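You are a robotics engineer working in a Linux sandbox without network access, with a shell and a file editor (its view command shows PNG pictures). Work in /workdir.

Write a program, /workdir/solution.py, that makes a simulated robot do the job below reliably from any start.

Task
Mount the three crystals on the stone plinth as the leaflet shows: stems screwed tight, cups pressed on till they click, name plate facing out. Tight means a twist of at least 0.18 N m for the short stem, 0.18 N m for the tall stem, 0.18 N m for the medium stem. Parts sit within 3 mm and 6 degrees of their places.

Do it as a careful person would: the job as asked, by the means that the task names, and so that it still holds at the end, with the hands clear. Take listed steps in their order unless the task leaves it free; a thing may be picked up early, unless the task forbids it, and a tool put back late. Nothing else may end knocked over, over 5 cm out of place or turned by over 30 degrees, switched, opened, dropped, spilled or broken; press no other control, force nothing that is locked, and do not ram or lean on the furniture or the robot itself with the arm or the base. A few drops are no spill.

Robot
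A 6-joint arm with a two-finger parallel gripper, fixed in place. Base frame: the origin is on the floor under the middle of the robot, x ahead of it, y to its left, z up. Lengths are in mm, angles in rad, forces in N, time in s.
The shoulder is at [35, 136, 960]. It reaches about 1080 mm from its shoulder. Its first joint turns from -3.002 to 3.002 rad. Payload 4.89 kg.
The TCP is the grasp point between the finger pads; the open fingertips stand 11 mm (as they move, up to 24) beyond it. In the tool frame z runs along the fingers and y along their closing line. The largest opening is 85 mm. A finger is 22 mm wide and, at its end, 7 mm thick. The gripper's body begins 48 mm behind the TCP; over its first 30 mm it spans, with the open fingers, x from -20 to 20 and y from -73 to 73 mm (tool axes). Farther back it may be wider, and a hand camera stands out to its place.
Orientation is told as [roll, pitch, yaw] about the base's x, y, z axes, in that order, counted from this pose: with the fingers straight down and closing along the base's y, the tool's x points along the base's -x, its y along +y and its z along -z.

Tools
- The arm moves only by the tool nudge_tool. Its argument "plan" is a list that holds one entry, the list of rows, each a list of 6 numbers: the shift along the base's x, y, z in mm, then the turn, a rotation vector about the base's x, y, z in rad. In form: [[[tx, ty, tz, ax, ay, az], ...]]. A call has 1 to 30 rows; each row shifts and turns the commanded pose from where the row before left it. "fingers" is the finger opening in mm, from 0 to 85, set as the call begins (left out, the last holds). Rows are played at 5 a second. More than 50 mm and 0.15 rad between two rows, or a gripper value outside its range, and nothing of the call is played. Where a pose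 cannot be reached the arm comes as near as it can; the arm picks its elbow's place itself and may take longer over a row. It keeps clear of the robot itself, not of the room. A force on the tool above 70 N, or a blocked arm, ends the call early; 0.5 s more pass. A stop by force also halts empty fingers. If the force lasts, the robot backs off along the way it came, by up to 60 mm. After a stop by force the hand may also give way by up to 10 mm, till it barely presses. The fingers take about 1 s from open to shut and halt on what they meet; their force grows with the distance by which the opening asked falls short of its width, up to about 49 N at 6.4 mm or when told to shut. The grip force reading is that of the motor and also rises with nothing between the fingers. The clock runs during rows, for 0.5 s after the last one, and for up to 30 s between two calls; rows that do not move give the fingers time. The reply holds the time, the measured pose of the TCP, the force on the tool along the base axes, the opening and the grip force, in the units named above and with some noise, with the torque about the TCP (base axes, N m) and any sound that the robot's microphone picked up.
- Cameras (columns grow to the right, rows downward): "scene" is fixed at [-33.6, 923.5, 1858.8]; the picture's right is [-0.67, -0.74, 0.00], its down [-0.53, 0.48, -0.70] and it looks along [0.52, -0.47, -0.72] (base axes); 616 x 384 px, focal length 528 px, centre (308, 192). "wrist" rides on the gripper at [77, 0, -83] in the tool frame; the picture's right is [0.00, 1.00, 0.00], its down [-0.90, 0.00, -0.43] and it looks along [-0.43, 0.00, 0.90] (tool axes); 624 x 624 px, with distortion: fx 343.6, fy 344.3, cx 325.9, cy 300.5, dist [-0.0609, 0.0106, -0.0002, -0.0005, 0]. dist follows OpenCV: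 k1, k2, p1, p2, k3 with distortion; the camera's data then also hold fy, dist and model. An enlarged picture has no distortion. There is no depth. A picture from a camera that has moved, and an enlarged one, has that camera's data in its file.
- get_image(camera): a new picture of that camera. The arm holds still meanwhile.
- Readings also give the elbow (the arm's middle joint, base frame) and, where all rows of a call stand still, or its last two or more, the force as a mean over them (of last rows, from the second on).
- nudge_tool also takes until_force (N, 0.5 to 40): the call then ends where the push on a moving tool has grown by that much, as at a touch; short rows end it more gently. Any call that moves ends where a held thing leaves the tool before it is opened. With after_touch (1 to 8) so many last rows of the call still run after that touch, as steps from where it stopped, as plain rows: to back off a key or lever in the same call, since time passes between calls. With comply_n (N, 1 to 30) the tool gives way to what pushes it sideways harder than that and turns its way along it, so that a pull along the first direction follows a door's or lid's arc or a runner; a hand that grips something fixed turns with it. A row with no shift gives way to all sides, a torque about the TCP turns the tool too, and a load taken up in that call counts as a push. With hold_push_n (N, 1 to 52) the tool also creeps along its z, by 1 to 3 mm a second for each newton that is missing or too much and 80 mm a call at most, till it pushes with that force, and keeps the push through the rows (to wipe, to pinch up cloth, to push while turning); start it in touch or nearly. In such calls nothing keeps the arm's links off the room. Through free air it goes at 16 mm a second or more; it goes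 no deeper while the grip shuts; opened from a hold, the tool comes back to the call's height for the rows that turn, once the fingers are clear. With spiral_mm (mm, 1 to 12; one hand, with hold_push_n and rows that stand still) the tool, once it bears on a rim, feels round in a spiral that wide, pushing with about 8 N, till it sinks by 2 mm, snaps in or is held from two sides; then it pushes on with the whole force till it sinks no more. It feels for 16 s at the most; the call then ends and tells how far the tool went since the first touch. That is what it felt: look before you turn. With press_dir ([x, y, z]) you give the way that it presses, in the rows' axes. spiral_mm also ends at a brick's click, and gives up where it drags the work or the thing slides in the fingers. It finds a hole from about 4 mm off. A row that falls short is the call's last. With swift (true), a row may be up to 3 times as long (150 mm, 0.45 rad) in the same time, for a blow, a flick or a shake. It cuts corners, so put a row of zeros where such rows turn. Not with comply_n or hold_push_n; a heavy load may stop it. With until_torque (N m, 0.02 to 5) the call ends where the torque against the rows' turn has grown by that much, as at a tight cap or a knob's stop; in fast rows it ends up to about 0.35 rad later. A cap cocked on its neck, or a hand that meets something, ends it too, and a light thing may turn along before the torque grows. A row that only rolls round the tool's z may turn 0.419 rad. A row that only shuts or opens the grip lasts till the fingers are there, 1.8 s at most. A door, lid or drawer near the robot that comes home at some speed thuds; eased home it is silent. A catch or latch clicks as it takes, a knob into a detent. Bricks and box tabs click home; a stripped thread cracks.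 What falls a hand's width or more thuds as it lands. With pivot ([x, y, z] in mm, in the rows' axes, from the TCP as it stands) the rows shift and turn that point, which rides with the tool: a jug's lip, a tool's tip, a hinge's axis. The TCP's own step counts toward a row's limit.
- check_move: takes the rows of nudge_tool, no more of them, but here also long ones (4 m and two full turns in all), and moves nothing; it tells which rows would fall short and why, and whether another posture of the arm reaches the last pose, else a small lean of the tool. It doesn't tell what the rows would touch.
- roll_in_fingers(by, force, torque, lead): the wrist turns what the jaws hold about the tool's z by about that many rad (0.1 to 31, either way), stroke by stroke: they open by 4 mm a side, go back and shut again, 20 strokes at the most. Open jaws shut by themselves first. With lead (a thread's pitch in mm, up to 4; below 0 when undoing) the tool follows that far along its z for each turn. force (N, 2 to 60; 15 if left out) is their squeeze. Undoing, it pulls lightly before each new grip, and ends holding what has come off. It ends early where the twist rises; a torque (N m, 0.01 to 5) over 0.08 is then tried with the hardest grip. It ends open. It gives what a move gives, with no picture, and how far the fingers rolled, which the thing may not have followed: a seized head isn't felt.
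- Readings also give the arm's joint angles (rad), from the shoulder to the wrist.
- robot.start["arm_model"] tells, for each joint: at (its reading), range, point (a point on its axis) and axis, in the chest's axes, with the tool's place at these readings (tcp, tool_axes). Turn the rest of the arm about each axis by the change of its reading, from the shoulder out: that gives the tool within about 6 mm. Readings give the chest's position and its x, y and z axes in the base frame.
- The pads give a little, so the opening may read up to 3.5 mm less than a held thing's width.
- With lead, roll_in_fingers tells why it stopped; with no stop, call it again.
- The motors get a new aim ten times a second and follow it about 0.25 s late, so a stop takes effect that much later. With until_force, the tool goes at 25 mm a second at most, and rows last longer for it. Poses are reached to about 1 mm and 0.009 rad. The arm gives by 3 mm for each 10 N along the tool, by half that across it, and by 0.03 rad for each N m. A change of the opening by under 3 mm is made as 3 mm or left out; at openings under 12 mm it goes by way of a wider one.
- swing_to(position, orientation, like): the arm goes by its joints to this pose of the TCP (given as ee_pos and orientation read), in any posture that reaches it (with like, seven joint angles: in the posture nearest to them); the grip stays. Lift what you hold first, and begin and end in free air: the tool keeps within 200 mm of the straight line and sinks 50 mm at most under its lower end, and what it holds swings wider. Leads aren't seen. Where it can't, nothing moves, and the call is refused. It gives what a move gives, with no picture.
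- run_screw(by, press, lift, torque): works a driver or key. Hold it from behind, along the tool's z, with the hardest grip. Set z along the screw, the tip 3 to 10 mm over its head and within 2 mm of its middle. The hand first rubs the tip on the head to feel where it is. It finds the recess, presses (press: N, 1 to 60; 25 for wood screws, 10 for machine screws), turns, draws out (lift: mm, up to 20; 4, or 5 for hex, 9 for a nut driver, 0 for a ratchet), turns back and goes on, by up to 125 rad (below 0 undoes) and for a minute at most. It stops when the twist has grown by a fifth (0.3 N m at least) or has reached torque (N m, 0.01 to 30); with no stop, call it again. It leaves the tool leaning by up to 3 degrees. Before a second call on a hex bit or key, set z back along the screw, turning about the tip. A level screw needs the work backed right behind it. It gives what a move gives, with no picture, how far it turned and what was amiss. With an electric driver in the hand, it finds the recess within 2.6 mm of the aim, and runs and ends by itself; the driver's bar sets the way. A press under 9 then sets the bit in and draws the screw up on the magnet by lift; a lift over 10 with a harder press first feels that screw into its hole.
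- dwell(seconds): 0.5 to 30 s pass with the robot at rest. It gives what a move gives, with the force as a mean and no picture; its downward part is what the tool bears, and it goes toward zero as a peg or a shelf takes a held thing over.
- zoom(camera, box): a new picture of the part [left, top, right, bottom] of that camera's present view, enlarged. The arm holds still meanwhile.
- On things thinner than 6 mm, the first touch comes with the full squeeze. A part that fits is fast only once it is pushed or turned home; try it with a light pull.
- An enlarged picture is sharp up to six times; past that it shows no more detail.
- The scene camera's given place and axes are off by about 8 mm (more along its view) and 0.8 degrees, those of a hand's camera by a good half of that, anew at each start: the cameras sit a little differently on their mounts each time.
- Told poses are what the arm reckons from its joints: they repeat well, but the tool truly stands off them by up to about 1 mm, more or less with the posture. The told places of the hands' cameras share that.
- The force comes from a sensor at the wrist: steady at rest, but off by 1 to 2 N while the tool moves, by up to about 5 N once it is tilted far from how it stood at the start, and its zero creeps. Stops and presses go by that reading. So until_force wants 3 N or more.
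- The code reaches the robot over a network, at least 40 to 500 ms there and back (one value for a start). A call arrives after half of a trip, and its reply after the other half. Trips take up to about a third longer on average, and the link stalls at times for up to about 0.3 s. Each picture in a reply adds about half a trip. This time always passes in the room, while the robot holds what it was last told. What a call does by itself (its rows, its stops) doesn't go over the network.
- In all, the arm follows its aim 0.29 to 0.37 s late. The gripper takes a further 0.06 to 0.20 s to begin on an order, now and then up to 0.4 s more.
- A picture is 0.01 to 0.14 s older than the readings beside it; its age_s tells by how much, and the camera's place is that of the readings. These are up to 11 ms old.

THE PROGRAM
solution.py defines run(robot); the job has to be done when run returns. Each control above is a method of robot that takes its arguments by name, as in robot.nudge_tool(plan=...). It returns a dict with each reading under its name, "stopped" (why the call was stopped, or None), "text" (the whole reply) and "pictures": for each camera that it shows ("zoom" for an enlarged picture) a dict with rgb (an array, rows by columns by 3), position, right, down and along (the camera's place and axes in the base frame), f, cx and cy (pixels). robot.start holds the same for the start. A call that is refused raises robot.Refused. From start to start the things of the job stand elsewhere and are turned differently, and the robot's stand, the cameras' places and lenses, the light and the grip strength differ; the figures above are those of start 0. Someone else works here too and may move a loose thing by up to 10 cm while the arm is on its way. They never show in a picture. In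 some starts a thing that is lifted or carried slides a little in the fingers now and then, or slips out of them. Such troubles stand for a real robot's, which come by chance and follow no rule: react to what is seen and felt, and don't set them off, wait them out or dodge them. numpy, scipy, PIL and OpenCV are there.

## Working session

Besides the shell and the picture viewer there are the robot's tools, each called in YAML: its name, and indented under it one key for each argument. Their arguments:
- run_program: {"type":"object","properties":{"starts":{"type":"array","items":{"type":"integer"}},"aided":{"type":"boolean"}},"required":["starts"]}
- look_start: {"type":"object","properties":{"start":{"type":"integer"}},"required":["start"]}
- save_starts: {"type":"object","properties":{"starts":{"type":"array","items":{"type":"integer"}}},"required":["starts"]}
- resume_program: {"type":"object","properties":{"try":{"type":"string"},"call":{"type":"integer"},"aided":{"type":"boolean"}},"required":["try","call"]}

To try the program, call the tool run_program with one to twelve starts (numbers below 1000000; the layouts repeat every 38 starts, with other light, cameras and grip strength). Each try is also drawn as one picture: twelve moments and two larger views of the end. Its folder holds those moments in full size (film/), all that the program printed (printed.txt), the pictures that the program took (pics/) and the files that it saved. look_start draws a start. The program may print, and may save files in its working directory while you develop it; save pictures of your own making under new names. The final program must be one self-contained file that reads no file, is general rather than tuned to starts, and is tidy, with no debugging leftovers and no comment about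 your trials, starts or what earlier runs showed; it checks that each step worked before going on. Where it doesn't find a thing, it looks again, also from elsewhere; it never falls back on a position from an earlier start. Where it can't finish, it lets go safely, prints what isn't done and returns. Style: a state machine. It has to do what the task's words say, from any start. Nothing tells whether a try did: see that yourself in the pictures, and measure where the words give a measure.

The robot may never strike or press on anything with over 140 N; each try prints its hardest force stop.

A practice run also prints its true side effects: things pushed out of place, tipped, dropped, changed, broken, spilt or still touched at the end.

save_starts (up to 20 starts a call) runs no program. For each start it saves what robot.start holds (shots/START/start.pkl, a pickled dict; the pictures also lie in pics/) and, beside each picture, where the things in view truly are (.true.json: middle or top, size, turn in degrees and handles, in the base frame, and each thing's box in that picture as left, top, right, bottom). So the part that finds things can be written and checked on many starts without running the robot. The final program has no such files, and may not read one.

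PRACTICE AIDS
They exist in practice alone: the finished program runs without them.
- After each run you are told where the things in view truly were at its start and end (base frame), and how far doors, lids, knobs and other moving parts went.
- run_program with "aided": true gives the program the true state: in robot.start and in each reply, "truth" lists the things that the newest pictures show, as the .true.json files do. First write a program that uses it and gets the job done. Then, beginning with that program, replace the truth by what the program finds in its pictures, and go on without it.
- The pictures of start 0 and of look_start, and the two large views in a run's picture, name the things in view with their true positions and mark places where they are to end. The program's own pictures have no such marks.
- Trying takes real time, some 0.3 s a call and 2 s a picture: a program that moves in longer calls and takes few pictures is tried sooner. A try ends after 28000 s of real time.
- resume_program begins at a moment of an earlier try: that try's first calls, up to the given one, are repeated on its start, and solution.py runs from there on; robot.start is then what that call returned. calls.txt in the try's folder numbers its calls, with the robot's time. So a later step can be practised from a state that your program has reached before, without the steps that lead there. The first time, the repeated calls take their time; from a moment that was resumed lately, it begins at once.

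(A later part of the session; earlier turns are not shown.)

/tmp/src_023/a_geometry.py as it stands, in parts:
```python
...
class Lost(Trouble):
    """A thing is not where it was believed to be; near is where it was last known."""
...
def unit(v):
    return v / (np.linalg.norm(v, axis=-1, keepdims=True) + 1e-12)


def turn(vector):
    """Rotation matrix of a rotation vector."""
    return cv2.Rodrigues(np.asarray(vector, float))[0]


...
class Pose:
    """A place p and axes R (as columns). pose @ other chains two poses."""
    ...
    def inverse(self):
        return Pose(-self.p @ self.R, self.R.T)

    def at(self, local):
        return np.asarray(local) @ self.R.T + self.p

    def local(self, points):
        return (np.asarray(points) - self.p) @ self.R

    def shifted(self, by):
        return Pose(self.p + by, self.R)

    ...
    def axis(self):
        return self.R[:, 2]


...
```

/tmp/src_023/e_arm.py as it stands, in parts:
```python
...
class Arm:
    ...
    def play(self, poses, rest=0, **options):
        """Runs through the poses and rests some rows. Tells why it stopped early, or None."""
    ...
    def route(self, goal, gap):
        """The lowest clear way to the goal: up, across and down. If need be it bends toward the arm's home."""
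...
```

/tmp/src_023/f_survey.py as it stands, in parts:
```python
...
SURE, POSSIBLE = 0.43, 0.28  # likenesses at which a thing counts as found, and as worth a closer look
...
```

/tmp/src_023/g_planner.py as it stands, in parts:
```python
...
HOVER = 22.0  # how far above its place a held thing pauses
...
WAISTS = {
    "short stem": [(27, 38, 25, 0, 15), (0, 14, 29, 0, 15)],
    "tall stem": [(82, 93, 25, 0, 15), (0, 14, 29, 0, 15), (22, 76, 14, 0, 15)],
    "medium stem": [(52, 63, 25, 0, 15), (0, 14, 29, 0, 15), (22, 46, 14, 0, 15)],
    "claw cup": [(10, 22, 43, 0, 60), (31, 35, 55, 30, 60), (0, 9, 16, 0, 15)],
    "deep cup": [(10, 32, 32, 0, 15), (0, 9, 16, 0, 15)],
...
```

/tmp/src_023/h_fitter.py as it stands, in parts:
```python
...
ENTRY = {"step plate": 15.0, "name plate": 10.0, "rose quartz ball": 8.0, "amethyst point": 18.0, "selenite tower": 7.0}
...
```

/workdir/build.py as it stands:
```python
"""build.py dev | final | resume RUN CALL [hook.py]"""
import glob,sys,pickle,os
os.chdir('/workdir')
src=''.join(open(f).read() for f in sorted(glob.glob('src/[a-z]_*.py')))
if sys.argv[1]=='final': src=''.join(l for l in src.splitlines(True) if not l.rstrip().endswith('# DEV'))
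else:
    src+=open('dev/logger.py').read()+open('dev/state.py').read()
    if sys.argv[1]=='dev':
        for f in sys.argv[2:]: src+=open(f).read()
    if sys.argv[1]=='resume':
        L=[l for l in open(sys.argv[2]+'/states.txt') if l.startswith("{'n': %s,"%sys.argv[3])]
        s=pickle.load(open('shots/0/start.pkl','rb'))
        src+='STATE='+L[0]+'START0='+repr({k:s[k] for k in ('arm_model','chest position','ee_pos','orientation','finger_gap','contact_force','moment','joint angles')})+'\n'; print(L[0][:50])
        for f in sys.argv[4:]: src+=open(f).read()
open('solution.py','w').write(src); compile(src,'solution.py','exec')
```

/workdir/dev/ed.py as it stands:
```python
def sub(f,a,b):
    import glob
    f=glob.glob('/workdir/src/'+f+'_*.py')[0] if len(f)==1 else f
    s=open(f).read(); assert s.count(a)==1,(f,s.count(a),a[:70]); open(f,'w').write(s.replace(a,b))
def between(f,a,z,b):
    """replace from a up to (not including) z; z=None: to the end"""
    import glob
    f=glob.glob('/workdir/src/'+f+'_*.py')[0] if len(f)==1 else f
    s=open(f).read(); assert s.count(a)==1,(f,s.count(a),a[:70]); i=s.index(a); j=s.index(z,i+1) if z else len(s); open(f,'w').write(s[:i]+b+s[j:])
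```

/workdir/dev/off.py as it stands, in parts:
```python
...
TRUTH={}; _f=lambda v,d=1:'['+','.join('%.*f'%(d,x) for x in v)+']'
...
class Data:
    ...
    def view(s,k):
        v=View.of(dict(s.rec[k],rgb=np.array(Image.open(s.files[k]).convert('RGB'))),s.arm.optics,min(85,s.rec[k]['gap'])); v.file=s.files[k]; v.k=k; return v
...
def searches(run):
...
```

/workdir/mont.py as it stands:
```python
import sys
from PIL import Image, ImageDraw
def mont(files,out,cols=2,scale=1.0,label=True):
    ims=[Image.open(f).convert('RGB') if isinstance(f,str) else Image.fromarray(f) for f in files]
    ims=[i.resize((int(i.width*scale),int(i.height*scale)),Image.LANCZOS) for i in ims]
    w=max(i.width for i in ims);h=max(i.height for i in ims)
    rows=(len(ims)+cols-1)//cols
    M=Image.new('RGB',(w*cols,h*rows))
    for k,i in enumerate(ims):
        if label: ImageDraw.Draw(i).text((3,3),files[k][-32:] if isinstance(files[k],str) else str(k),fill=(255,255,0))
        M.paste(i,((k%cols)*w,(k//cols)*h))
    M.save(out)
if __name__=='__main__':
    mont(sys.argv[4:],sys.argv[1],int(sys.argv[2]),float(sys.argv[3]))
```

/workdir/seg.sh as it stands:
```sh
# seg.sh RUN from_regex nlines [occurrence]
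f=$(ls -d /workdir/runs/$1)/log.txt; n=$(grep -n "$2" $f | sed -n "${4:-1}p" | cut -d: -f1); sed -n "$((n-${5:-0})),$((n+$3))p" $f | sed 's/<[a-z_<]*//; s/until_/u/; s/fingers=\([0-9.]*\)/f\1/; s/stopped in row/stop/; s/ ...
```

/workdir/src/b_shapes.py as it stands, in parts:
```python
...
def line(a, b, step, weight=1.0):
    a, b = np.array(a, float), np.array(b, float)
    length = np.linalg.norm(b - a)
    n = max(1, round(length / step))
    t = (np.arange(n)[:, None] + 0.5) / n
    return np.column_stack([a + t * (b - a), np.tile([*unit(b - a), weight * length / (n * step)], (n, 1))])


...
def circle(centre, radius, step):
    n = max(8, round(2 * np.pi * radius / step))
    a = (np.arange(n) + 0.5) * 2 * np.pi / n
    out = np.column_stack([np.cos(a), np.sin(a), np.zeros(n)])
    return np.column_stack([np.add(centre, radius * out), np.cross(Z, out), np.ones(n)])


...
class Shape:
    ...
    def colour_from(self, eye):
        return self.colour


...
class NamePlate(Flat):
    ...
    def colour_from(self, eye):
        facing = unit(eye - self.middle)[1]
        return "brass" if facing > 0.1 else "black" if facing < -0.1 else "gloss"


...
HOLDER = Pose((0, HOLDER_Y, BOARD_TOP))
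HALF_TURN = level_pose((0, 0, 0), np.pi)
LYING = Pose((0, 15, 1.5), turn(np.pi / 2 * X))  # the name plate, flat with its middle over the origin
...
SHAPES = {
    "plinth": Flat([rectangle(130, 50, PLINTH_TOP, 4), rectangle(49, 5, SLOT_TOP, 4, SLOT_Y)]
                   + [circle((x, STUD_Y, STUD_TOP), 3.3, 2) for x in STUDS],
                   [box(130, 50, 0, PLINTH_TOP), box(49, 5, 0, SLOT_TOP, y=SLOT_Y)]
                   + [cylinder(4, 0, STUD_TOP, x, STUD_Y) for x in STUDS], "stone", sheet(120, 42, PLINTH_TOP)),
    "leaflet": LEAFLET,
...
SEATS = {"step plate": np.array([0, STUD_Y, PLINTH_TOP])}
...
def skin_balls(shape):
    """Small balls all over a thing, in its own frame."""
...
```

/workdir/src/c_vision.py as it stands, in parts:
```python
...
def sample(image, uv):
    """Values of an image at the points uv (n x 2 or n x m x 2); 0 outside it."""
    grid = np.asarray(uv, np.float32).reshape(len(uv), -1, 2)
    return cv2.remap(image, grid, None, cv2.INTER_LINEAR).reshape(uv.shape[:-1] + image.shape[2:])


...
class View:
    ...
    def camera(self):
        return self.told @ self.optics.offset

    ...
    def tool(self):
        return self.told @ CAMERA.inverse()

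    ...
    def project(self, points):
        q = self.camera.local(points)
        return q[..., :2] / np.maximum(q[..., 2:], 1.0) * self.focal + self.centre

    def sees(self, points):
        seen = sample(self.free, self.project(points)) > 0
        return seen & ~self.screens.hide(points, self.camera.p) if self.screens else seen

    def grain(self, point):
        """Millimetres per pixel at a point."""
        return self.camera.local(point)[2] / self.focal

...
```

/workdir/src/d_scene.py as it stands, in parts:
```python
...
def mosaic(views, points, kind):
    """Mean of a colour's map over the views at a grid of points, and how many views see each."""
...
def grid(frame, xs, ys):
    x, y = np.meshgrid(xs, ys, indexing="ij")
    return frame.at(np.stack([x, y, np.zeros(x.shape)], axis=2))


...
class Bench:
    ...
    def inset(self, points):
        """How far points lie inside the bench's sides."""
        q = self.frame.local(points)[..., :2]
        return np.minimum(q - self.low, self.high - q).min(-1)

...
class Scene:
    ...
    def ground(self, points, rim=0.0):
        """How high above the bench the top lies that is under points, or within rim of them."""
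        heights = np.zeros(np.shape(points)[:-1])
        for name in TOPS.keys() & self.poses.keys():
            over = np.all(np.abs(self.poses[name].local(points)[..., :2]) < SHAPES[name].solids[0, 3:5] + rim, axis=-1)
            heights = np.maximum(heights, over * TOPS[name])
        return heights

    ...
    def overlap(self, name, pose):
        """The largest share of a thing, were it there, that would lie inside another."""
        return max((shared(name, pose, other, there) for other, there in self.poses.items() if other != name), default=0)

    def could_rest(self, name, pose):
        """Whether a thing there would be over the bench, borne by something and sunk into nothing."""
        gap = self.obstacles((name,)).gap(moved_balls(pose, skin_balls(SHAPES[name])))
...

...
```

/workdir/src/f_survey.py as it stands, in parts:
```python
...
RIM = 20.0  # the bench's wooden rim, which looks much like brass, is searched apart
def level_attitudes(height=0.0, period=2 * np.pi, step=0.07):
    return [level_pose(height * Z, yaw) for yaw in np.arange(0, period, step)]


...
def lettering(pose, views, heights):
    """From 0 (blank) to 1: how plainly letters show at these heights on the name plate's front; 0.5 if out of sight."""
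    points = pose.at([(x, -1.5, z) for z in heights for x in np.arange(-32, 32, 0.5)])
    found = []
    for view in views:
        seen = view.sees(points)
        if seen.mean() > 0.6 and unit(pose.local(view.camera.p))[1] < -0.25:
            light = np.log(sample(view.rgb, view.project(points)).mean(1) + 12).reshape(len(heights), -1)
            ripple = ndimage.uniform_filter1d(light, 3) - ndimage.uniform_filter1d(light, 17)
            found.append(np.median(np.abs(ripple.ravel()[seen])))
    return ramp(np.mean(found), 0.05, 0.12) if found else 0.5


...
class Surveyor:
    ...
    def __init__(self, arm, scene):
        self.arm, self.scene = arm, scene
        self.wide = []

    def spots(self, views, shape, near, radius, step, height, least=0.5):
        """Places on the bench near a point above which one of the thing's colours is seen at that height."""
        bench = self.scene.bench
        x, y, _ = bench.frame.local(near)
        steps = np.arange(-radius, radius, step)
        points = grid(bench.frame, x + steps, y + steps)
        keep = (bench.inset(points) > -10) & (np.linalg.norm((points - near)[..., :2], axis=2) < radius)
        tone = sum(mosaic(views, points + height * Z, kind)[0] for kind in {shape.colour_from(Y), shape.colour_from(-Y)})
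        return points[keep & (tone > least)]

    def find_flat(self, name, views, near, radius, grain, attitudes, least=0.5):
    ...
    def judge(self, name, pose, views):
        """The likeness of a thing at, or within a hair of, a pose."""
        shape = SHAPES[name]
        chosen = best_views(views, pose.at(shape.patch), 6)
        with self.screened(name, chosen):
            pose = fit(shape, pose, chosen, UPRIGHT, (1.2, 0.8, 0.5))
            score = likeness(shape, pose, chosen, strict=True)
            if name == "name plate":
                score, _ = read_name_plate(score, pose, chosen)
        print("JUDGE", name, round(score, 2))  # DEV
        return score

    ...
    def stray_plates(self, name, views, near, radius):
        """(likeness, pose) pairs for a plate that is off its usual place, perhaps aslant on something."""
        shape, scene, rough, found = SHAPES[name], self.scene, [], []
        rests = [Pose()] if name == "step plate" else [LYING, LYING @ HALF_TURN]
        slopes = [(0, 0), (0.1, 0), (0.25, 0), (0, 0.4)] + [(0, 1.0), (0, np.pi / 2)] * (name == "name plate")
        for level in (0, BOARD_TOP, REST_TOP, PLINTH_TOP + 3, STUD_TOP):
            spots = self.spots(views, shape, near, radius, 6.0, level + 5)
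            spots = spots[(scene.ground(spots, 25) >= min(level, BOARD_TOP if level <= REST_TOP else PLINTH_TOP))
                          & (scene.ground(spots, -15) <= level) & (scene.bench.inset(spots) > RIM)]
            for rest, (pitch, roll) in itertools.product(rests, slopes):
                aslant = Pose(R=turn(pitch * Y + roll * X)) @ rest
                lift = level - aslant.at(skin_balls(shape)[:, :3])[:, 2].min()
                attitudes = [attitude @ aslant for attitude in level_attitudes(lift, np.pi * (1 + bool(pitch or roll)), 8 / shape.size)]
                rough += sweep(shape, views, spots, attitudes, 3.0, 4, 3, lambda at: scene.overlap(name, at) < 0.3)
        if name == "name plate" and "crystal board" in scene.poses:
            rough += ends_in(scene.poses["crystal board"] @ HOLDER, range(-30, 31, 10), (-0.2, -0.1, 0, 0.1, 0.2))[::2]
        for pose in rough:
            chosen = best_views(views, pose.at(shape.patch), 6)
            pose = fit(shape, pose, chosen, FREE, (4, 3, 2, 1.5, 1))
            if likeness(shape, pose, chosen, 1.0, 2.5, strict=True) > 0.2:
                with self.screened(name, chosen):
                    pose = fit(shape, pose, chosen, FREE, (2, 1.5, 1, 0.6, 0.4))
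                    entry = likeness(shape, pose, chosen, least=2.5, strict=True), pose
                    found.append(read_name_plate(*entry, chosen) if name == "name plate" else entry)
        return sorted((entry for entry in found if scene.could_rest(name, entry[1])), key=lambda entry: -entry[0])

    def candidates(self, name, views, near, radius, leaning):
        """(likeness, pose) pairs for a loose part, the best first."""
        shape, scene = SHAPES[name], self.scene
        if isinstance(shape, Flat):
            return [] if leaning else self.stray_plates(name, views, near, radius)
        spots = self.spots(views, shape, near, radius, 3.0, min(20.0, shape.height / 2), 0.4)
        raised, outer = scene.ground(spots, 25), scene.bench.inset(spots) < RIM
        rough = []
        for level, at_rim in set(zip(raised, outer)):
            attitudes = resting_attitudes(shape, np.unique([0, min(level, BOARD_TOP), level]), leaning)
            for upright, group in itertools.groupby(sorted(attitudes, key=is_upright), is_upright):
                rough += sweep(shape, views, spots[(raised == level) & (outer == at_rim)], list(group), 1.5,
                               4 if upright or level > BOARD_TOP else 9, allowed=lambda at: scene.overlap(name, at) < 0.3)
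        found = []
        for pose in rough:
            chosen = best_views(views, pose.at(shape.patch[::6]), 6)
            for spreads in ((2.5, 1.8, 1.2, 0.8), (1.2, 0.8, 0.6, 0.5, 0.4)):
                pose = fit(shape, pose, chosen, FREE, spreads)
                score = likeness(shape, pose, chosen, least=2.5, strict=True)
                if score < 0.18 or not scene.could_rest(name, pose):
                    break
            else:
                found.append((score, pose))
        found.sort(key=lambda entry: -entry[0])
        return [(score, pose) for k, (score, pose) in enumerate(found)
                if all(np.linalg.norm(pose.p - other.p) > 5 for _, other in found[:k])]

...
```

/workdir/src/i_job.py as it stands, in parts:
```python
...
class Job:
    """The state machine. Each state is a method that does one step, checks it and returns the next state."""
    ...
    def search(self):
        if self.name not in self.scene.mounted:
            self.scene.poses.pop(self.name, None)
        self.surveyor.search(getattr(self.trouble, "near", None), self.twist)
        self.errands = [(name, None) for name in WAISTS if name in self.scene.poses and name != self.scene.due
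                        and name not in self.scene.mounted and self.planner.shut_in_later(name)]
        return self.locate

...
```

```bash
cd /workdir && export OMP_NUM_THREADS=1 OPENBLAS_NUM_THREADS=1 && cat > dev/o10.py <<'E'
"""o10.py RUN:CALL ... : diagnostics of the stray name plate search"""
exec(open('/workdir/dev/off.py').read())
import builtins
_sweep=sweep
for arg in sys.argv[1:]:
    run,call=arg.split(':')
    a,g=[(a,g) for a,g in searches(run) if a['n']==int(call)][0]
    J,V,after=g(); n=a['name']; c=np.array(TRUTH[n]['centre']); sh=SHAPES[n]; J.scene.poses.pop(n,None); J.scene.clutter=J.scene.clutter[:0]
    R=[]
    def sweep(*x,**k):
        r=_sweep(*x,**k); R.extend(r); return r
    t=time.time(); F=J.surveyor.stray_plates(n,V,J.scene.poses['plinth'].p,620)
    d=lambda p:round(float(np.linalg.norm(p.at(sh.middle)-c)))
    builtins.print(arg,'rough',len(R),sorted(map(d,R))[:4],'found',[(round(float(s),2),d(p)) for s,p in F[:3]],'best wrong',[(round(float(s),2),p.at(sh.middle).round(),round(p.axis[2],2)) for s,p in F if d(p)>15][:1],'holder',end=' ')
    print=lambda *x,**k:None
    builtins.print(round(J.surveyor.judge(n,J.scene.poses['crystal board']@HOLDER,V),2),'%.0fs'%(time.time()-t),flush=True)
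E
for r in runs/022* runs/023_start9; do grep -H "^== search name plate" $r/log.txt | cut -c1-70; done; (timeout 550 python dev/o10.py 023_start13:1099 023_start13:1191 023_start13:1239 > /tmp/o1.txt 2>&1 &  timeout 550 python dev/o10.py 022_start1:424 022_start1:530 022_start1:811 > /tmp/o2.txt 2>&1; wait); cat /tmp/o1.txt /tmp/o2.txt | cut -c1-260
```

```text
runs/022_start1/log.txt:== search name plate (call 424, cpu 169, real 
runs/022_start1/log.txt:== search name plate (call 467, cpu 172, real 
runs/022_start1/log.txt:== search name plate (call 530, cpu 206, real 
runs/022_start1/log.txt:== search name plate (call 572, cpu 214, real 
runs/022_start1/log.txt:== search name plate (call 614, cpu 218, real 
runs/022_start1/log.txt:== search name plate (call 665, cpu 229, real 
runs/022_start1/log.txt:== search name plate (call 707, cpu 232, real 
runs/022_start1/log.txt:== search name plate (call 749, cpu 242, real 
runs/022_start1/log.txt:== search name plate (call 811, cpu 247, real 
runs/022_start1/log.txt:== search name plate (call 853, cpu 256, real 
runs/022_start1/log.txt:== search name plate (call 895, cpu 266, real 
runs/022_start1/log.txt:== search name plate (call 937, cpu 269, real 
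runs/022_start1/log.txt:== search name plate (call 988, cpu 371, real 
runs/022_start1/log.txt:== search name plate (call 1030, cpu 374, real
runs/022_start1/log.txt:== search name plate (call 1072, cpu 475, real
runs/022_start4/log.txt:== search name plate (call 342, cpu 93, real 6
runs/022_start4/log.txt:== search name plate (call 384, cpu 217, real 
runs/022_start4/log.txt:== search name plate (call 426, cpu 289, real 
runs/022_start4/log.txt:== search name plate (call 468, cpu 374, real 
runs/022_start4/log.txt:== search name plate (call 510, cpu 482, real 
runs/022_start4/log.txt:== search name plate (call 552, cpu 554, real 
runs/022_start4/log.txt:== search name plate (call 594, cpu 632, real 
runs/022_start4/log.txt:== search name plate (call 636, cpu 741, real 
runs/022_start4/log.txt:== search name plate (call 678, cpu 814, real 
runs/022_start4/log.txt:== search name plate (call 720, cpu 891, real 
runs/022_start4/log.txt:== search name plate (call 762, cpu 1002, real
runs/022_start4/log.txt:== search name plate (call 804, cpu 1077, real
runs/022_start4/log.txt:== search name plate (call 846, cpu 1157, real
runs/022_start4/log.txt:== search name plate (call 888, cpu 1269, real
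runs/022_start4/log.txt:== search name plate (call 930, cpu 1342, real
runs/022_start4/log.txt:== search name plate (call 972, cpu 1424, real
runs/022_start4/log.txt:== search name plate (call 1014, cpu 1528, rea
runs/022_start4/log.txt:== search name plate (call 1056, cpu 1594, rea
runs/022_start4/log.txt:== search name plate (call 1098, cpu 1658, rea
runs/022_start4/log.txt:== search name plate (call 1140, cpu 1762, rea
runs/023_start9/log.txt:== search name plate (call 636, cpu 116, real 
023_start13:1099 rough 209 [33, 44, 57, 58] found [(0.48, 396), (0.43, 404), (0.39, 754)] best wrong [(0.48, array([   -2., -1076.,   755.]), np.float64(-0.88))] holder 0.06 48s
023_start13:1191 rough 213 [33, 34, 34, 34] found [(0.45, 204), (0.44, 204), (0.4, 192)] best wrong [(0.45, array([ 440., -728.,  783.]), np.float64(-0.44))] holder 0.04 49s
023_start13:1239 rough 171 [17, 48, 50, 50] found [(0.55, 368), (0.54, 367), (0.38, 198)] best wrong [(0.55, array([  -18., -1059.,   755.]), np.float64(-0.86))] holder 0.05 48s
022_start1:424 rough 209 [5, 5, 6, 7] found [(0.84, 2), (0.84, 2), (0.84, 2)] best wrong [(0.55, array([1062.,  -69.,  746.]), np.float64(-0.18))] holder 0.49 44s
022_start1:530 rough 211 [23, 27, 28, 28] found [(0.54, 720), (0.54, 720), (0.54, 720)] best wrong [(0.54, array([1063.,  -69.,  744.]), np.float64(0.15))] holder 0.15 48s
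022_start1:811 rough 207 [27, 27, 29, 30] found [(0.73, 1), (0.73, 1), (0.73, 1)] best wrong [(0.53, array([1062.,  -69.,  746.]), np.float64(0.16))] holder 0.12 48s
```

```bash
cd /workdir && export OMP_NUM_THREADS=1 OPENBLAS_NUM_THREADS=1 && cat > /tmp/a.py <<'E'
exec(open('/workdir/dev/off.py').read())
S=dict((a['n'],(a,g)) for a,g in searches('023_start13'))
ims=[]
for call,sl in ((1099,0),(1191,np.pi/2)):
  a,g=S[call]
  J,V,after=g(); n=a['name']; c=np.array(TRUTH[n]['centre']); shape=sh=SHAPES[n]; scene=J.scene; b=scene.bench
  J.scene.poses.pop(n,None)
  spots=J.surveyor.spots(V,sh,J.scene.poses['plinth'].p,620,6.0,5)
  spots=spots[(scene.ground(spots,-15)<=0)&(b.inset(spots)>20)]
  pts=grid(b.frame,np.arange(b.low[0]-20,b.high[0],1.5),np.arange(b.low[1]-20,600,1.5))+5*Z
  tot=np.zeros(pts.shape); cnt=np.zeros(pts.shape[:2])
  for v in V:
      s=v.sees(pts); tot+=s[...,None]*sample(v.rgb,v.project(pts)); cnt+=s
  im=np.uint8(tot/np.maximum(cnt,1)[...,None]).copy()
  px=lambda p:(int((b.frame.local(p)[1]-b.low[1]+20)/1.5),int((b.frame.local(p)[0]-b.low[0]+20)/1.5))
  for s in spots: cv2.circle(im,px(s),0,(0,255,255),-1)
  for rest,col in ((LYING,(255,0,0)),(LYING@HALF_TURN,(0,255,0))):
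    aslant=Pose(R=turn(sl*X))@rest
    lift = 0 - aslant.at(skin_balls(shape)[:, :3])[:, 2].min()
    attitudes = [attitude @ aslant for attitude in level_attitudes(lift, np.pi * (1+bool(sl)), 8 / shape.size)]
    t=time.time(); R=sweep(shape, V, spots, attitudes, 3.0, 8, 3, lambda at: scene.overlap(n, at) < 0.3)
    print(a['n'],len(spots),len(attitudes),[int(np.linalg.norm(p.at(sh.middle)-c)) for p in R],round(time.time()-t,1))
    for p in R: cv2.line(im,px(p.at((-45,0,15))),px(p.at((45,0,15))),col,1)
  cv2.circle(im,px(c),35,(255,255,0),1); ims.append(im)
mont(ims,'/tmp/m.png',1)
E
timeout 300 python /tmp/a.py
```

```text
1099 16997 19 [757, 643, 625, 705, 763, 673, 775, 675] 0.9
1099 16997 19 [619, 763, 418, 613, 613, 763, 758, 406] 0.7
1191 17842 38 [228, 242, 209, 197, 205, 772, 2, 214] 1.6
1191 17842 38 [228, 242, 197, 209, 214, 6, 205, 465] 1.5
```

View /tmp/m.png

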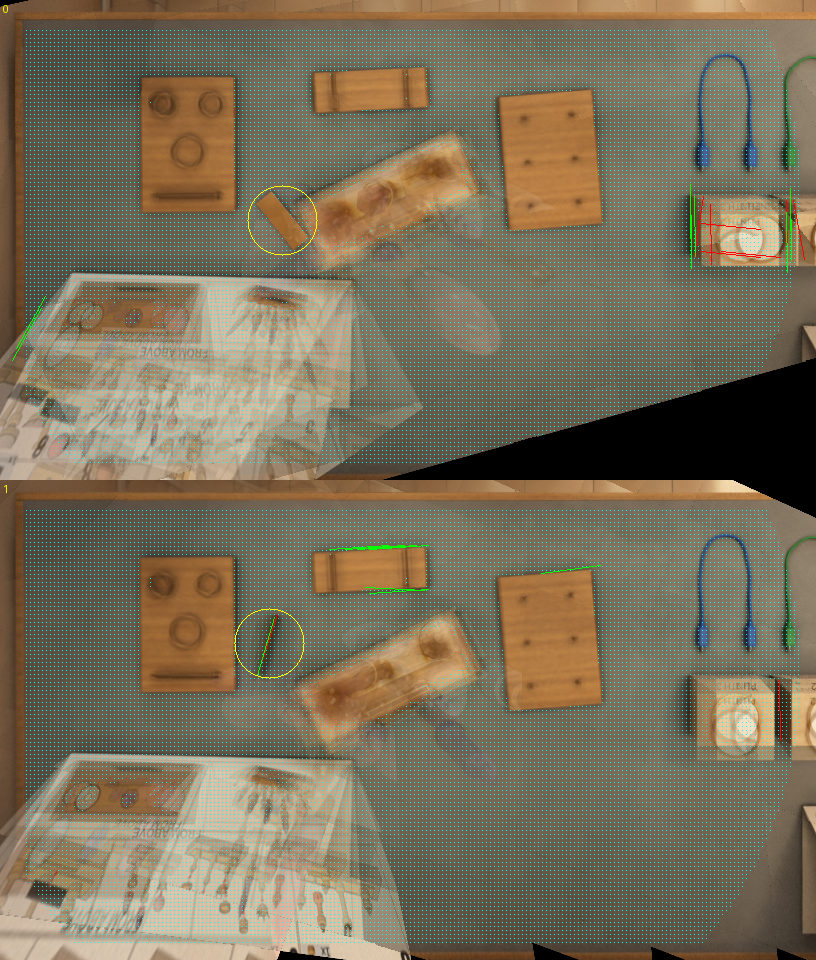

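```bash
cd /workdir && export OMP_NUM_THREADS=1 OPENBLAS_NUM_THREADS=1 && cat > /tmp/e.py <<'E'
exec(open('/workdir/dev/ed.py').read())
sub('f','''        tone = sum(mosaic(views, points + height * Z, kind)[0] for kind in {shape.colour_from(Y), shape.colour_from(-Y)})
''','''        kinds = {shape.colour_from(shape.middle + side) for side in (Y, -Y)}
        tone = sum(mosaic(views, points + height * Z, kind)[0] for kind in kinds)
''')
between('f','''            for rest, (pitch, roll) in itertools.product(rests, slopes):''','''        if name == "name plate" and "crystal board" in scene.poses:
            rough +=''','''            for rest, (pitch, roll) in itertools.product(rests, slopes):
                aslant, propped = Pose(R=turn(pitch * Y + roll * X)) @ rest, 0 < pitch + roll < np.pi / 2
                lift = level - aslant.at(skin_balls(shape)[:, :3])[:, 2].min()
                attitudes = [attitude @ aslant for attitude in level_attitudes(lift, np.pi * (1 + bool(pitch or roll)), 8 / shape.size)]
                fitting = spots if propped else spots[scene.ground(spots, 10) <= level]
                rough += sweep(shape, views, fitting, attitudes, 3.0, 3 if propped else 6, 5,
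                               lambda at: scene.overlap(name, at) < 0.3)
''')
sub('f','''        return sorted((entry for entry in found if scene.could_rest(name, entry[1])), key=lambda entry: -entry[0])''','''        return sorted(((score, pose) for score, pose in found if scene.could_rest(name, pose)
                       and scene.bench.inset(pose.at(shape.middle)) > RIM), key=lambda entry: -entry[0])''')
E
python /tmp/e.py; cat dev/ed.py; grep -n -A12 "for rest, (pitch, roll)" src/f_survey.py | tail -6;  (timeout 550 python dev/o10.py 023_start13:1099 023_start13:1191 023_start13:1239 022_start4:342 > /tmp/o1.txt 2>&1 &  timeout 550 python dev/o10.py 022_start1:424 022_start1:530 022_start1:811 022_start1:1030 > /tmp/o2.txt 2>&1; wait); cat /tmp/o1.txt /tmp/o2.txt | cut -c1-260
```

```text
def sub(f,a,b):
    import glob
    f=glob.glob('/workdir/src/'+f+'_*.py')[0] if len(f)==1 else f
    s=open(f).read(); assert s.count(a)==1,(f,s.count(a),a[:70]); open(f,'w').write(s.replace(a,b))
def between(f,a,z,b):
    """replace from a up to (not including) z; z=None: to the end"""
    import glob
    f=glob.glob('/workdir/src/'+f+'_*.py')[0] if len(f)==1 else f
    s=open(f).read(); assert s.count(a)==1,(f,s.count(a),a[:70]); i=s.index(a); j=s.index(z,i+1) if z else len(s); open(f,'w').write(s[:i]+b+s[j:])
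259-        if name == "name plate" and "crystal board" in scene.poses:
260-            rough += ends_in(scene.poses["crystal board"] @ HOLDER, range(-30, 31, 10), (-0.2, -0.1, 0, 0.1, 0.2))[::2]
261-        for pose in rough:
262-            chosen = best_views(views, pose.at(shape.patch), 6)
263-            pose = fit(shape, pose, chosen, FREE, (4, 3, 2, 1.5, 1))
264-            if likeness(shape, pose, chosen, 1.0, 2.5, strict=True) > 0.2:
023_start13:1099 rough 202 [3, 3, 5, 6] found [(0.73, 2), (0.73, 2), (0.73, 2)] best wrong [(0.45, array([ 311., -860.,  743.]), np.float64(-0.06))] holder 0.06 47s
023_start13:1191 rough 190 [3, 4, 5, 76] found [(0.45, 204), (0.45, 204), (0.44, 2)] best wrong [(0.45, array([ 440., -728.,  783.]), np.float64(-0.44))] holder 0.04 45s
023_start13:1239 rough 176 [4, 5, 78, 107] found [(0.53, 1), (0.53, 1), (0.37, 207)] best wrong [(0.37, array([ 443., -732.,  797.]), np.float64(-0.77))] holder 0.05 45s
022_start4:342 rough 213 [1, 4, 4, 6] found [(0.8, 1), (0.8, 1), (0.8, 1)] best wrong [(0.51, array([ 857., -226.,  783.]), np.float64(-0.78))] holder 0.17 45s
022_start1:424 rough 192 [5, 5, 5, 8] found [(0.84, 2), (0.84, 2), (0.84, 2)] best wrong [(0.64, array([ 491., -535.,  758.]), np.float64(-0.53))] holder 0.49 46s
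022_start1:530 rough 218 [24, 30, 32, 33] found [(0.54, 720), (0.54, 720), (0.54, 720)] best wrong [(0.54, array([1063.,  -69.,  744.]), np.float64(0.15))] holder 0.15 47s
022_start1:811 rough 198 [26, 27, 29, 31] found [(0.73, 1), (0.73, 1), (0.73, 1)] best wrong [(0.53, array([1062.,  -69.,  746.]), np.float64(0.16))] holder 0.12 46s
022_start1:1030 rough 215 [27, 28, 28, 28] found [(0.75, 1), (0.75, 1), (0.75, 1)] best wrong [(0.52, array([1062.,  -69.,  746.]), np.float64(0.13))] holder 0.23 47s
```

```bash
cd /workdir && cat dev/state.py && cat > /tmp/e.py <<'E'
exec(open('/workdir/dev/ed.py').read())
sub('f','''        self.wide = []

    def spots(''','''        self.wide = []
        self.doubted = collections.defaultdict(list)  # places where a thing was believed to be, and was not had

    def doubt(self, name):
        self.doubted[name].append(self.scene.poses.pop(name).at(SHAPES[name].middle))

    def weighed(self, name, score, pose):
        """Marks a likeness down toward the merely possible for each time that its place has led nowhere."""
        times = sum(np.linalg.norm(pose.at(SHAPES[name].middle) - point) < 20 for point in self.doubted[name])
        return min(score, POSSIBLE + (score - POSSIBLE) * 0.5 ** times)

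    def spots(''')
sub('f','''        print("JUDGE", name, round(score, 2))  # DEV
        return score''','''        print("JUDGE", name, round(score, 2))  # DEV
        return self.weighed(name, score, pose)''')
sub('f','''        """(likeness, pose) pairs for a loose part, the best first."""
        shape, scene = SHAPES[name], self.scene
        if isinstance(shape, Flat):
            return [] if leaning else self.stray_plates(name, views, near, radius)
''','''        """(likeness, pose) pairs for a round part."""
        shape, scene = SHAPES[name], self.scene
''')
sub('f','def candidates(self, name, views, near, radius, leaning):','def round_parts(self, name, views, near, radius, leaning):')
sub('f','''        found.sort(key=lambda entry: -entry[0])
        return [(score''','''        return found

    def candidates(self, name, views, near, radius, leaning):
        """(likeness, pose) pairs for a loose part, the best first."""
        if name in WAISTS:
            found = self.round_parts(name, views, near, radius, leaning)
        else:
            found = [] if leaning else self.stray_plates(name, views, near, radius)
        found = sorted(((self.weighed(name, *entry), entry[1]) for entry in found), key=lambda entry: -entry[0])
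        return [(score''')
sub('f','''        return sorted(((score, pose) for score, pose in found if scene.could_rest(name, pose)
                       and scene.bench.inset(pose.at(shape.middle)) > RIM), key=lambda entry: -entry[0])''','''        return [(score, pose) for score, pose in found
                if scene.could_rest(name, pose) and scene.bench.inset(pose.at(shape.middle)) > RIM]''')
sub('f','unit(pose.local(view.camera.p))[1] < -0.25:','-unit(pose.local(view.camera.p))[1] > max(0.25, 0.65 * view.grain(pose.p)):')
sub('i','''        if self.name not in self.scene.mounted:
            self.scene.poses.pop(self.name, None)
''','''        if self.name in self.scene.poses and self.name not in self.scene.mounted:
            self.surveyor.doubt(self.name)
''')
E
python /tmp/e.py; grep -n -B1 -A3 "def sheet" src/b_shapes.py; W=170 ./seg.sh 023_start7 '^TIPS' 55 1 0 | grep -E "^(PUSH|Setb|Moun|INSP)" | tail -6
```

```text
# dev: keep / restore the job for resume_program
_N0=[0]
_P=lambda p:p and (p.p.round(3).tolist(),p.R.round(6).tolist())
def dev_state(J,state):
    n=_n[0]+_N0[0]; print('== %s %s (call %d, cpu %.0f, real %.0f)'%(state.__name__,J.name,n,_time.process_time(),_time.time()-_t0))
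    if not J.surveyed: return
    sc,arm=J.scene,J.arm; b=sc.bench; m=J.move
    S=dict(n=n,state=state.__name__,poses={k:_P(p) for k,p in sc.poses.items()},clutter=sc.clutter.round(0).astype(int).tolist(),bench=(_P(b.frame),b.low.tolist(),b.high.tolist()),offset=_P(arm.optics.offset),tint=arm.optics.tint.tolist(),held=arm.held,in_hand=_P(arm.in_hand),aim=_P(arm.aim),
        kin={k:np.asarray(v).tolist() for k,v in vars(arm.kinematics).items()},lens={k:float(arm.lens[k]) for k in ('f','cx','cy')},mounted=list(sc.mounted),fastened=list(J.fastened),name=J.name,rest=_P(arm.home),
        move=m and (m.name,_P(m.grip.hand),float(m.grip.width),float(m.grip.slant),float(m.opening),_P(m.goal),m.final),pictured=_P(J.fitter.pictured),clarity=J.fitter.clarity,errands=[(a,None if c is None else list(map(float,c))) for a,c in J.errands],setbacks=J.setbacks,
        near=None if getattr(J.trouble,'near',None) is None else J.trouble.near.tolist())
    open('states.txt','a').write(repr(S)+'\n')
def dev_restore(J,S):
    sc,arm=J.scene,J.arm; Q=lambda v:v and Pose(v[0],Rotation.from_matrix(v[1]).as_matrix())
    sc.poses={n:Q(v) for n,v in S['poses'].items()}; sc.clutter=np.reshape(S['clutter'],(-1,7)).astype(float); sc.bench=Bench(Q(S['bench'][0]),*S['bench'][1:]); sc.mounted=S['mounted']
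    arm.kinematics.__dict__={k:np.array(v) for k,v in S['kin'].items()}; arm.lens=dict(S['lens'],rgb=np.zeros((624,624,3))); arm.optics.offset=Q(S['offset']); arm.optics.tint=np.array(S['tint'])
    arm.held=S['held']; arm.in_hand=Q(S['in_hand']); arm.aim=Q(S['aim']); J.fastened=set(S['fastened']); J.name=S['name']; arm.home=Q(S['rest']); J.surveyed=True; m=S['move']
    J.move=m and Move(0,m[0],Grip(Q(m[1]),m[2],m[3],0),m[4],Q(m[5]),m[6]); J.fitter.pictured=Q(S['pictured']); J.fitter.clarity=S['clarity']; J.errands=[(a,c and np.array(c)) for a,c in S['errands']]; J.setbacks=S['setbacks']
    if S['near']: J.trouble=Lost('',np.array(S['near']))
def dev_first(J,state):
    if 'STATE' not in globals(): return state
    _N0[0]=STATE['n']; dev_restore(J,STATE); J.arm.robot.gap=J.arm.gap
    return globals().get('dev_hook',lambda J,s:s)(J,getattr(J,STATE['state']))
def dev_err(n,p):
    t=TRUTH.get({'plinth':'stone plinth'}.get(n,n))
    return t and 'err%s tilt %d/%d'%(_f(p.at(t['size'][2]/2*Z)-t['centre']),round(np.degrees(angle_between(p.axis,Z))),t['tilt'])+(' yaw%+.1f'%np.degrees(wrapped(yaw_of(p.R[:,0])-np.radians(t['yaw']))) if 'pl' in n else '') or ''
219-
220:def sheet(hx, hy, z):
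221-    return [(x, y, z) for x in np.linspace(-hx, hx, 8) for y in np.linspace(-hy, hy, 5)]
222-
223-
PUSH 0.5 30.4 
PUSH 0.6 33.8 
PUSH 1.8 34.2 heard: snap
INSPECT wide cup 0.83 [ 0.3  0.1 -1.4] err[-0.3,-0.3,-2.2] tilt 0/0
Mounted: wide cup.
INSPECT rose quartz ball 0.9 [-0.1  0.1  0.1] err[-0.4,-0.8,-0.4] tilt 0/0
```

```bash
cd /workdir && cat > dev/h_rand.py <<'E'
# dev test: some parts are let fall once, somewhere on their way
_ST=int(_os.getcwd().split('start')[-1]); _RNG=np.random.default_rng(_ST)
_DROP=set(_RNG.choice([n for n in SEATS if 'ball' not in n],4,replace=False))|({'name plate'} if _ST%2 else set())
Job.PATIENCE=9
_carry=Job.carry
def carry(s):
    if s.name not in _DROP: return _carry(s)
    _DROP.discard(s.name); arm=s.arm; name=s.name
    way=arm.route((s.move.goal @ arm.in_hand.inverse()).shifted((HOVER+ENTRY[name])*Z),arm.gap); k=int(_RNG.integers(0,len(way)))
    arm.play(way[:k]); arm.held=None; arm.play(way[k:k+1],2,fingers=min(arm.gap+14,85)); del s.scene.poses[name]
    raise Lost('TEST DROP %s at %s'%(name,arm.tool.p.round()),arm.tool.p)
Job.carry=carry
E
python build.py dev dev/h_rand.py
```

```text
(no output)
```

run_program:
  starts: [15,16,17,18,22,23,25,27]
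  aided: true

```text
start 15: the program ran to its end; ended at 1953 s after 1003 calls; force stops 0; side effects: none; picture: runs/024_start15/film.png
truly, at the start (base frame, mm): stone plinth middle [722.0, 297.0, 764.0], turned -92.0 degrees; step plate middle [580.0, 290.0, 761.0], turned -67.0 degrees; name plate middle [794.0, -4.0, 765.0], turned -96.0 degrees; rose quartz ball middle [710.0, 115.0, 764.0], turned 13.0 degrees; amethyst point middle [580.0, 13.0, 778.0], turned 163.0 degrees; selenite tower middle [558.0, 93.0, 774.0], turned 49.0 degrees; short stem middle [816.0, 354.0, 753.0], turned -126.0 degrees; claw cup middle [836.0, 644.0, 757.0], turned 172.0 degrees; tall stem middle [857.0, 508.0, 753.0], turned 106.0 degrees; deep cup middle [693.0, 584.0, 766.0], turned -69.0 degrees; medium stem middle [545.0, 515.0, 753.0], turned -69.0 degrees; wide cup middle [622.0, 654.0, 750.0], turned 132.0 degrees; plate rest middle [580.0, 290.0, 749.0], turned -67.0 degrees; peg board middle [695.0, 522.0, 749.0], turned -91.0 degrees
truly, at the end (base frame, mm): stone plinth middle [722.0, 297.0, 764.0], turned -92.0 degrees; step plate middle [736.0, 296.0, 776.0], turned -91.0 degrees; name plate middle [686.0, 297.0, 789.0], turned -92.0 degrees; rose quartz ball middle [738.0, 376.0, 864.0], turned 41.0 degrees; amethyst point middle [736.0, 297.0, 931.0], turned -167.0 degrees; selenite tower middle [734.0, 216.0, 897.0], turned -35.0 degrees; short stem middle [738.0, 376.0, 806.0], turned -163.0 degrees; claw cup middle [738.0, 376.0, 841.0], turned 163.0 degrees; tall stem middle [736.0, 296.0, 833.0], turned 136.0 degrees; deep cup middle [736.0, 296.0, 895.0], turned -85.0 degrees; medium stem middle [734.0, 216.0,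 818.0], turned 165.0 degrees; wide cup middle [734.0, 216.0, 860.0], turned 99.0 degrees; plate rest middle [580.0, 290.0, 749.0], turned -67.0 degrees; peg board middle [695.0, 522.0, 749.0], turned -91.0 degrees

start 16: the program ran to its end; ended at 2028 s after 966 calls; force stops 0; side effects: none; picture: runs/024_start16/film.png
truly, at the start (base frame, mm): stone plinth middle [783.0, 205.0, 764.0], turned -80.0 degrees; step plate middle [652.0, 233.0, 761.0], turned -80.0 degrees; name plate middle [741.0, -38.0, 765.0], turned -93.0 degrees; rose quartz ball middle [865.0, -111.0, 764.0], turned 168.0 degrees; amethyst point middle [704.0, -171.0, 778.0], turned -76.0 degrees; selenite tower middle [891.0, 188.0, 774.0], turned 1.0 degrees; short stem middle [631.0, 382.0, 753.0], turned 74.0 degrees; claw cup middle [768.0, 425.0, 767.0], turned 159.0 degrees; tall stem middle [875.0, 563.0, 754.0], turned 31.0 degrees; deep cup middle [670.0, 598.0, 756.0], turned -67.0 degrees; medium stem middle [569.0, 332.0, 753.0], turned 141.0 degrees; wide cup middle [930.0, 381.0, 750.0], turned -34.0 degrees; plate rest middle [652.0, 233.0, 749.0], turned -80.0 degrees
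truly, at the end (base frame, mm): stone plinth middle [783.0, 205.0, 764.0], turned -81.0 degrees; step plate middle [797.0, 208.0, 776.0], turned -80.0 degrees; name plate middle [747.0, 199.0, 789.0], turned -81.0 degrees; rose quartz ball middle [784.0, 286.0, 864.0], turned -168.0 degrees; amethyst point middle [796.0, 207.0, 931.0], turned -125.0 degrees; selenite tower middle [810.0, 128.0, 897.0], turned 11.0 degrees; short stem middle [784.0, 286.0, 806.0], turned 173.0 degrees; claw cup middle [784.0, 286.0, 841.0], turned 144.0 degrees; tall stem middle [797.0, 207.0, 833.0], turned -156.0 degrees; deep cup middle [797.0, 207.0, 895.0], turned -95.0 degrees; medium stem middle [810.0, 128.0, 818.0], turned 66.0 degrees; wide cup middle [810.0, 128.0, 860.0], turned -26.0 degrees; plate rest middle [652.0, 233.0, 749.0], turned -80.0 degrees

start 17: the program ran to its end; ended at 2042 s after 1064 calls; force stops 0; side effects: none; picture: runs/024_start17/film.png
truly, at the start (base frame, mm): stone plinth middle [760.0, 62.0, 764.0], turned -100.0 degrees; step plate middle [640.0, 80.0, 761.0], turned -90.0 degrees; name plate middle [777.0, -250.0, 765.0], turned -122.0 degrees; rose quartz ball middle [597.0, -119.0, 764.0], turned 170.0 degrees; amethyst point middle [675.0, -242.0, 788.0], turned -167.0 degrees; selenite tower middle [862.0, -192.0, 774.0], turned -55.0 degrees; short stem middle [864.0, 285.0, 753.0], turned 7.0 degrees; claw cup middle [958.0, 378.0, 757.0], turned -116.0 degrees; tall stem middle [881.0, 214.0, 753.0], turned 76.0 degrees; deep cup middle [869.0, 65.0, 756.0], turned 180.0 degrees; medium stem middle [556.0, 115.0, 753.0], turned -131.0 degrees; wide cup middle [583.0, 330.0, 750.0], turned 178.0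 degrees; crystal board middle [713.0, -210.0, 749.0], turned -122.0 degrees; plate rest middle [640.0, 80.0, 749.0], turned -90.0 degrees
truly, at the end (base frame, mm): stone plinth middle [760.0, 62.0, 764.0], turned -100.0 degrees; step plate middle [774.0, 59.0, 776.0], turned -101.0 degrees; name plate middle [724.0, 68.0, 789.0], turned -100.0 degrees; rose quartz ball middle [788.0, 138.0, 864.0], turned -155.0 degrees; amethyst point middle [773.0, 60.0, 931.0], turned -135.0 degrees; selenite tower middle [759.0, -20.0, 897.0], turned -61.0 degrees; short stem middle [788.0, 138.0, 806.0], turned -27.0 degrees; claw cup middle [788.0, 138.0, 841.0], turned -131.0 degrees; tall stem middle [774.0, 59.0, 833.0], turned -145.0 degrees; deep cup middle [774.0, 59.0, 895.0], turned 12.0 degrees; medium stem middle [759.0, -19.0, 818.0], turned -69.0 degrees; wide cup middle [759.0, -19.0, 860.0], turned 129.0 degrees; crystal board middle [713.0, -208.0, 749.0], turned -121.0 degrees

start 18: the program ran to its end; ended at 2299 s after 1152 calls; force stops 0; side effects: none; picture: runs/024_start18/film.png
truly, at the start (base frame, mm): stone plinth middle [824.0, 211.0, 764.0], turned -92.0 degrees; step plate middle [672.0, 237.0, 761.0], turned -97.0 degrees; name plate middle [924.0, -68.0, 765.0], turned -91.0 degrees; rose quartz ball middle [670.0, -172.0, 764.0], turned -66.0 degrees; amethyst point middle [805.0, -181.0, 751.0], turned 176.0 degrees; selenite tower middle [694.0, 20.0, 774.0], turned 16.0 degrees; short stem middle [707.0, 384.0, 753.0], turned -92.0 degrees; claw cup middle [911.0, 473.0, 767.0], turned 81.0 degrees; tall stem middle [921.0, 276.0, 753.0], turned -138.0 degrees; deep cup middle [645.0, 534.0, 756.0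], turned -86.0 degrees; medium stem middle [850.0, 559.0, 753.0], turned 88.0 degrees; wide cup middle [769.0, 610.0, 750.0], turned 175.0 degrees; plate rest middle [672.0, 237.0, 749.0], turned -97.0 degrees
truly, at the end (base frame, mm):

start 22: the program ran to its end; ended at 2306 s after 947 calls; force stops 0; side effects: none; picture: runs/024_start22/film.png
truly, at the start (base frame, mm): stone plinth middle [728.0, 273.0, 764.0], turned -81.0 degrees; step plate middle [551.0, 265.0, 761.0], turned -80.0 degrees; name plate middle [798.0, 44.0, 765.0], turned -91.0 degrees; rose quartz ball middle [755.0, -101.0, 764.0], turned -56.0 degrees; amethyst point middle [566.0, -117.0, 778.0], turned -145.0 degrees; selenite tower middle [862.0, 240.0, 774.0], turned -69.0 degrees; short stem middle [658.0, 572.0, 763.0], turned -69.0 degrees; claw cup middle [887.0, 570.0, 757.0], turned -100.0 degrees; tall stem middle [751.0, 417.0, 754.0], turned 93.0 degrees; deep cup middle [670.0, 671.0, 756.0], turned -15.0 degrees; medium stem middle [536.0, 430.0, 753.0], turned -116.0 degrees; wide cup middle [616.0, 432.0, 750.0], turned -3.0 degrees; plate rest middle [551.0, 265.0, 749.0], turned -80.0 degrees
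truly, at the end (base frame, mm): stone plinth middle [728.0, 273.0, 764.0], turned -82.0 degrees; step plate middle [743.0, 275.0, 776.0], turned -82.0 degrees; name plate middle [693.0, 268.0, 789.0], turned -82.0 degrees; rose quartz ball middle [730.0, 354.0, 864.0], turned -48.0 degrees; amethyst point middle [742.0, 275.0, 931.0], turned -111.0 degrees; selenite tower middle [754.0, 196.0, 897.0], turned 32.0 degrees; short stem middle [730.0, 354.0, 806.0], turned 29.0 degrees; claw cup middle [730.0, 354.0, 841.0], turned -113.0 degrees; tall stem middle [742.0, 275.0, 833.0], turned 170.0 degrees; deep cup middle [742.0, 275.0, 895.0], turned -37.0 degrees; medium stem middle [754.0, 196.0, 818.0], turned 156.0 degrees; wide cup middle [754.0, 196.0, 860.0], turned -23.0 degrees; plate rest middle [551.0, 265.0, 749.0], turned -80.0 degrees

start 23: the program ran to its end; ended at 2327 s after 1137 calls; force stops 0; side effects: none; picture: runs/024_start23/film.png
truly, at the start (base frame, mm): stone plinth middle [794.0, -84.0, 764.0], turned 90.0 degrees; step plate middle [579.0, -76.0, 761.0], turned -70.0 degrees; name plate middle [825.0, -366.0, 765.0], turned -81.0 degrees; rose quartz ball middle [545.0, -245.0, 764.0], turned 29.0 degrees; amethyst point middle [809.0, -258.0, 751.0], turned 26.0 degrees; selenite tower middle [573.0, -322.0, 774.0], turned -29.0 degrees; short stem middle [850.0, 233.0, 753.0], turned -45.0 degrees; claw cup middle [602.0, 141.0, 767.0], turned -113.0 degrees; tall stem middle [680.0, -76.0, 753.0], turned -94.0 degrees; deep cup middle [753.0, 264.0, 756.0], turned 90.0 degrees; medium stem middle [641.0, 315.0, 753.0], turned -167.0 degrees; wide cup middle [687.0, 24.0, 750.0], turned -79.0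 degrees
truly, at the end (base frame, mm): stone plinth middle [794.0, -84.0, 764.0], turned 89.0 degrees; step plate middle [781.0, -83.0, 776.0], turned -91.0 degrees; name plate middle [825.0, -366.0, 765.0], turned -81.0 degrees; rose quartz ball middle [545.0, -245.0, 764.0], turned 29.0 degrees; amethyst point middle [809.0, -258.0, 751.0], turned 26.0 degrees; selenite tower middle [573.0, -322.0, 774.0], turned -29.0 degrees; short stem middle [779.0, -164.0, 806.0], turned 119.0 degrees; claw cup middle [779.0, -164.0, 841.0], turned -136.0 degrees; tall stem middle [780.0, -84.0, 833.0], turned -48.0 degrees; deep cup middle [780.0, -84.0, 895.0], turned -96.0 degrees; medium stem middle [781.0, -4.0, 818.0], turned 87.0 degrees; wide cup middle [702.0, 8.0, 750.0], turned 165.0 degrees

start 25: the program ran to its end; ended at 714 s after 444 calls; force stops 0; side effects: none; picture: runs/024_start25/film.png
truly, at the start (base frame, mm): stone plinth middle [728.0, -305.0, 764.0], turned -109.0 degrees; step plate middle [575.0, -363.0, 761.0], turned -84.0 degrees; name plate middle [713.0, -604.0, 765.0], turned -78.0 degrees; rose quartz ball middle [468.0, -362.0, 764.0], turned 70.0 degrees; amethyst point middle [493.0, -256.0, 778.0], turned -43.0 degrees; selenite tower middle [819.0, -514.0, 774.0], turned -61.0 degrees; short stem middle [589.0, -196.0, 753.0], turned 164.0 degrees; claw cup middle [488.0, -63.0, 757.0], turned 96.0 degrees; tall stem middle [818.0, -127.0, 753.0], turned -132.0 degrees; deep cup middle [905.0, -65.0, 756.0], turned 87.0 degrees; medium stem middle [522.0, -148.0, 753.0], turned 170.0 degrees; wide cup middle [663.0, 76.0, 750.0], turned 124.0 degrees; plate rest middle [575.0, -363.0, 749.0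], turned -84.0 degrees
truly, at the end (base frame, mm): stone plinth middle [728.0, -305.0, 764.0], turned -109.0 degrees; step plate middle [615.0, -357.0, 754.0], turned -85.0 degrees; name plate middle [713.0, -604.0, 765.0], turned -78.0 degrees; rose quartz ball middle [468.0, -362.0, 764.0], turned 70.0 degrees; amethyst point middle [493.0, -256.0, 778.0], turned -43.0 degrees; selenite tower middle [819.0, -514.0, 774.0], turned -61.0 degrees; short stem middle [589.0, -196.0, 753.0], turned 164.0 degrees; claw cup middle [488.0, -63.0, 757.0], turned 96.0 degrees; tall stem middle [818.0, -127.0, 753.0], turned -132.0 degrees; deep cup middle [905.0, -65.0, 756.0], turned 87.0 degrees; medium stem middle [522.0, -148.0, 753.0], turned 170.0 degrees; wide cup middle [663.0, 76.0, 750.0], turned 124.0 degrees; plate rest middle [575.0, -363.0, 749.0], turned -84.0 degrees

start 27: the program ran to its end; ended at 1042 s after 523 calls; force stops 0; side effects: none; picture: runs/024_start27/film.png
truly, at the start (base frame, mm): stone plinth middle [539.0, -469.0, 764.0], turned -148.0 degrees; step plate middle [417.0, -365.0, 761.0], turned -128.0 degrees; name plate middle [451.0, -711.0, 765.0], turned -128.0 degrees; rose quartz ball middle [256.0, -526.0, 764.0], turned 49.0 degrees; amethyst point middle [172.0, -706.0, 778.0], turned 91.0 degrees; selenite tower middle [353.0, -678.0, 784.0], turned -172.0 degrees; short stem middle [868.0, -306.0, 753.0], turned 38.0 degrees; claw cup middle [794.0, -213.0, 757.0], turned -87.0 degrees; tall stem middle [721.0, -133.0, 753.0], turned 96.0 degrees; deep cup middle [691.0, -365.0, 766.0], turned -29.0 degrees; medium stem middle [562.0, -250.0, 753.0], turned 126.0 degrees; wide cup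 middle [603.0, -177.0, 750.0], turned 169.0 degrees; plate rest middle [417.0, -365.0, 749.0], turned -128.0 degrees; peg board middle [690.0, -286.0, 749.0], turned -135.0 degrees
truly, at the end (base frame, mm): stone plinth middle [539.0, -469.0, 764.0], turned -148.0 degrees; step plate middle [547.0, -481.0, 776.0], turned -148.0 degrees; name plate middle [451.0, -711.0, 765.0], turned -128.0 degrees; rose quartz ball middle [256.0, -526.0, 764.0], turned 49.0 degrees; amethyst point middle [172.0, -706.0, 778.0], turned 91.0 degrees; selenite tower middle [353.0, -678.0, 784.0], turned -172.0 degrees; short stem middle [911.0, -247.0, 753.0], turned -147.0 degrees; claw cup middle [794.0, -213.0, 757.0], turned -87.0 degrees; tall stem middle [721.0, -133.0, 753.0], turned 96.0 degrees; deep cup middle [691.0, -365.0, 766.0], turned -29.0 degrees; medium stem middle [562.0, -250.0, 753.0], turned 126.0 degrees; wide cup middle [603.0, -177.0, 750.0], turned 169.0 degrees; plate rest middle [418.0, -366.0, 749.0], turned -128.0 degrees; peg board middle [690.0, -286.0, 749.0], turned -135.0 degrees
```

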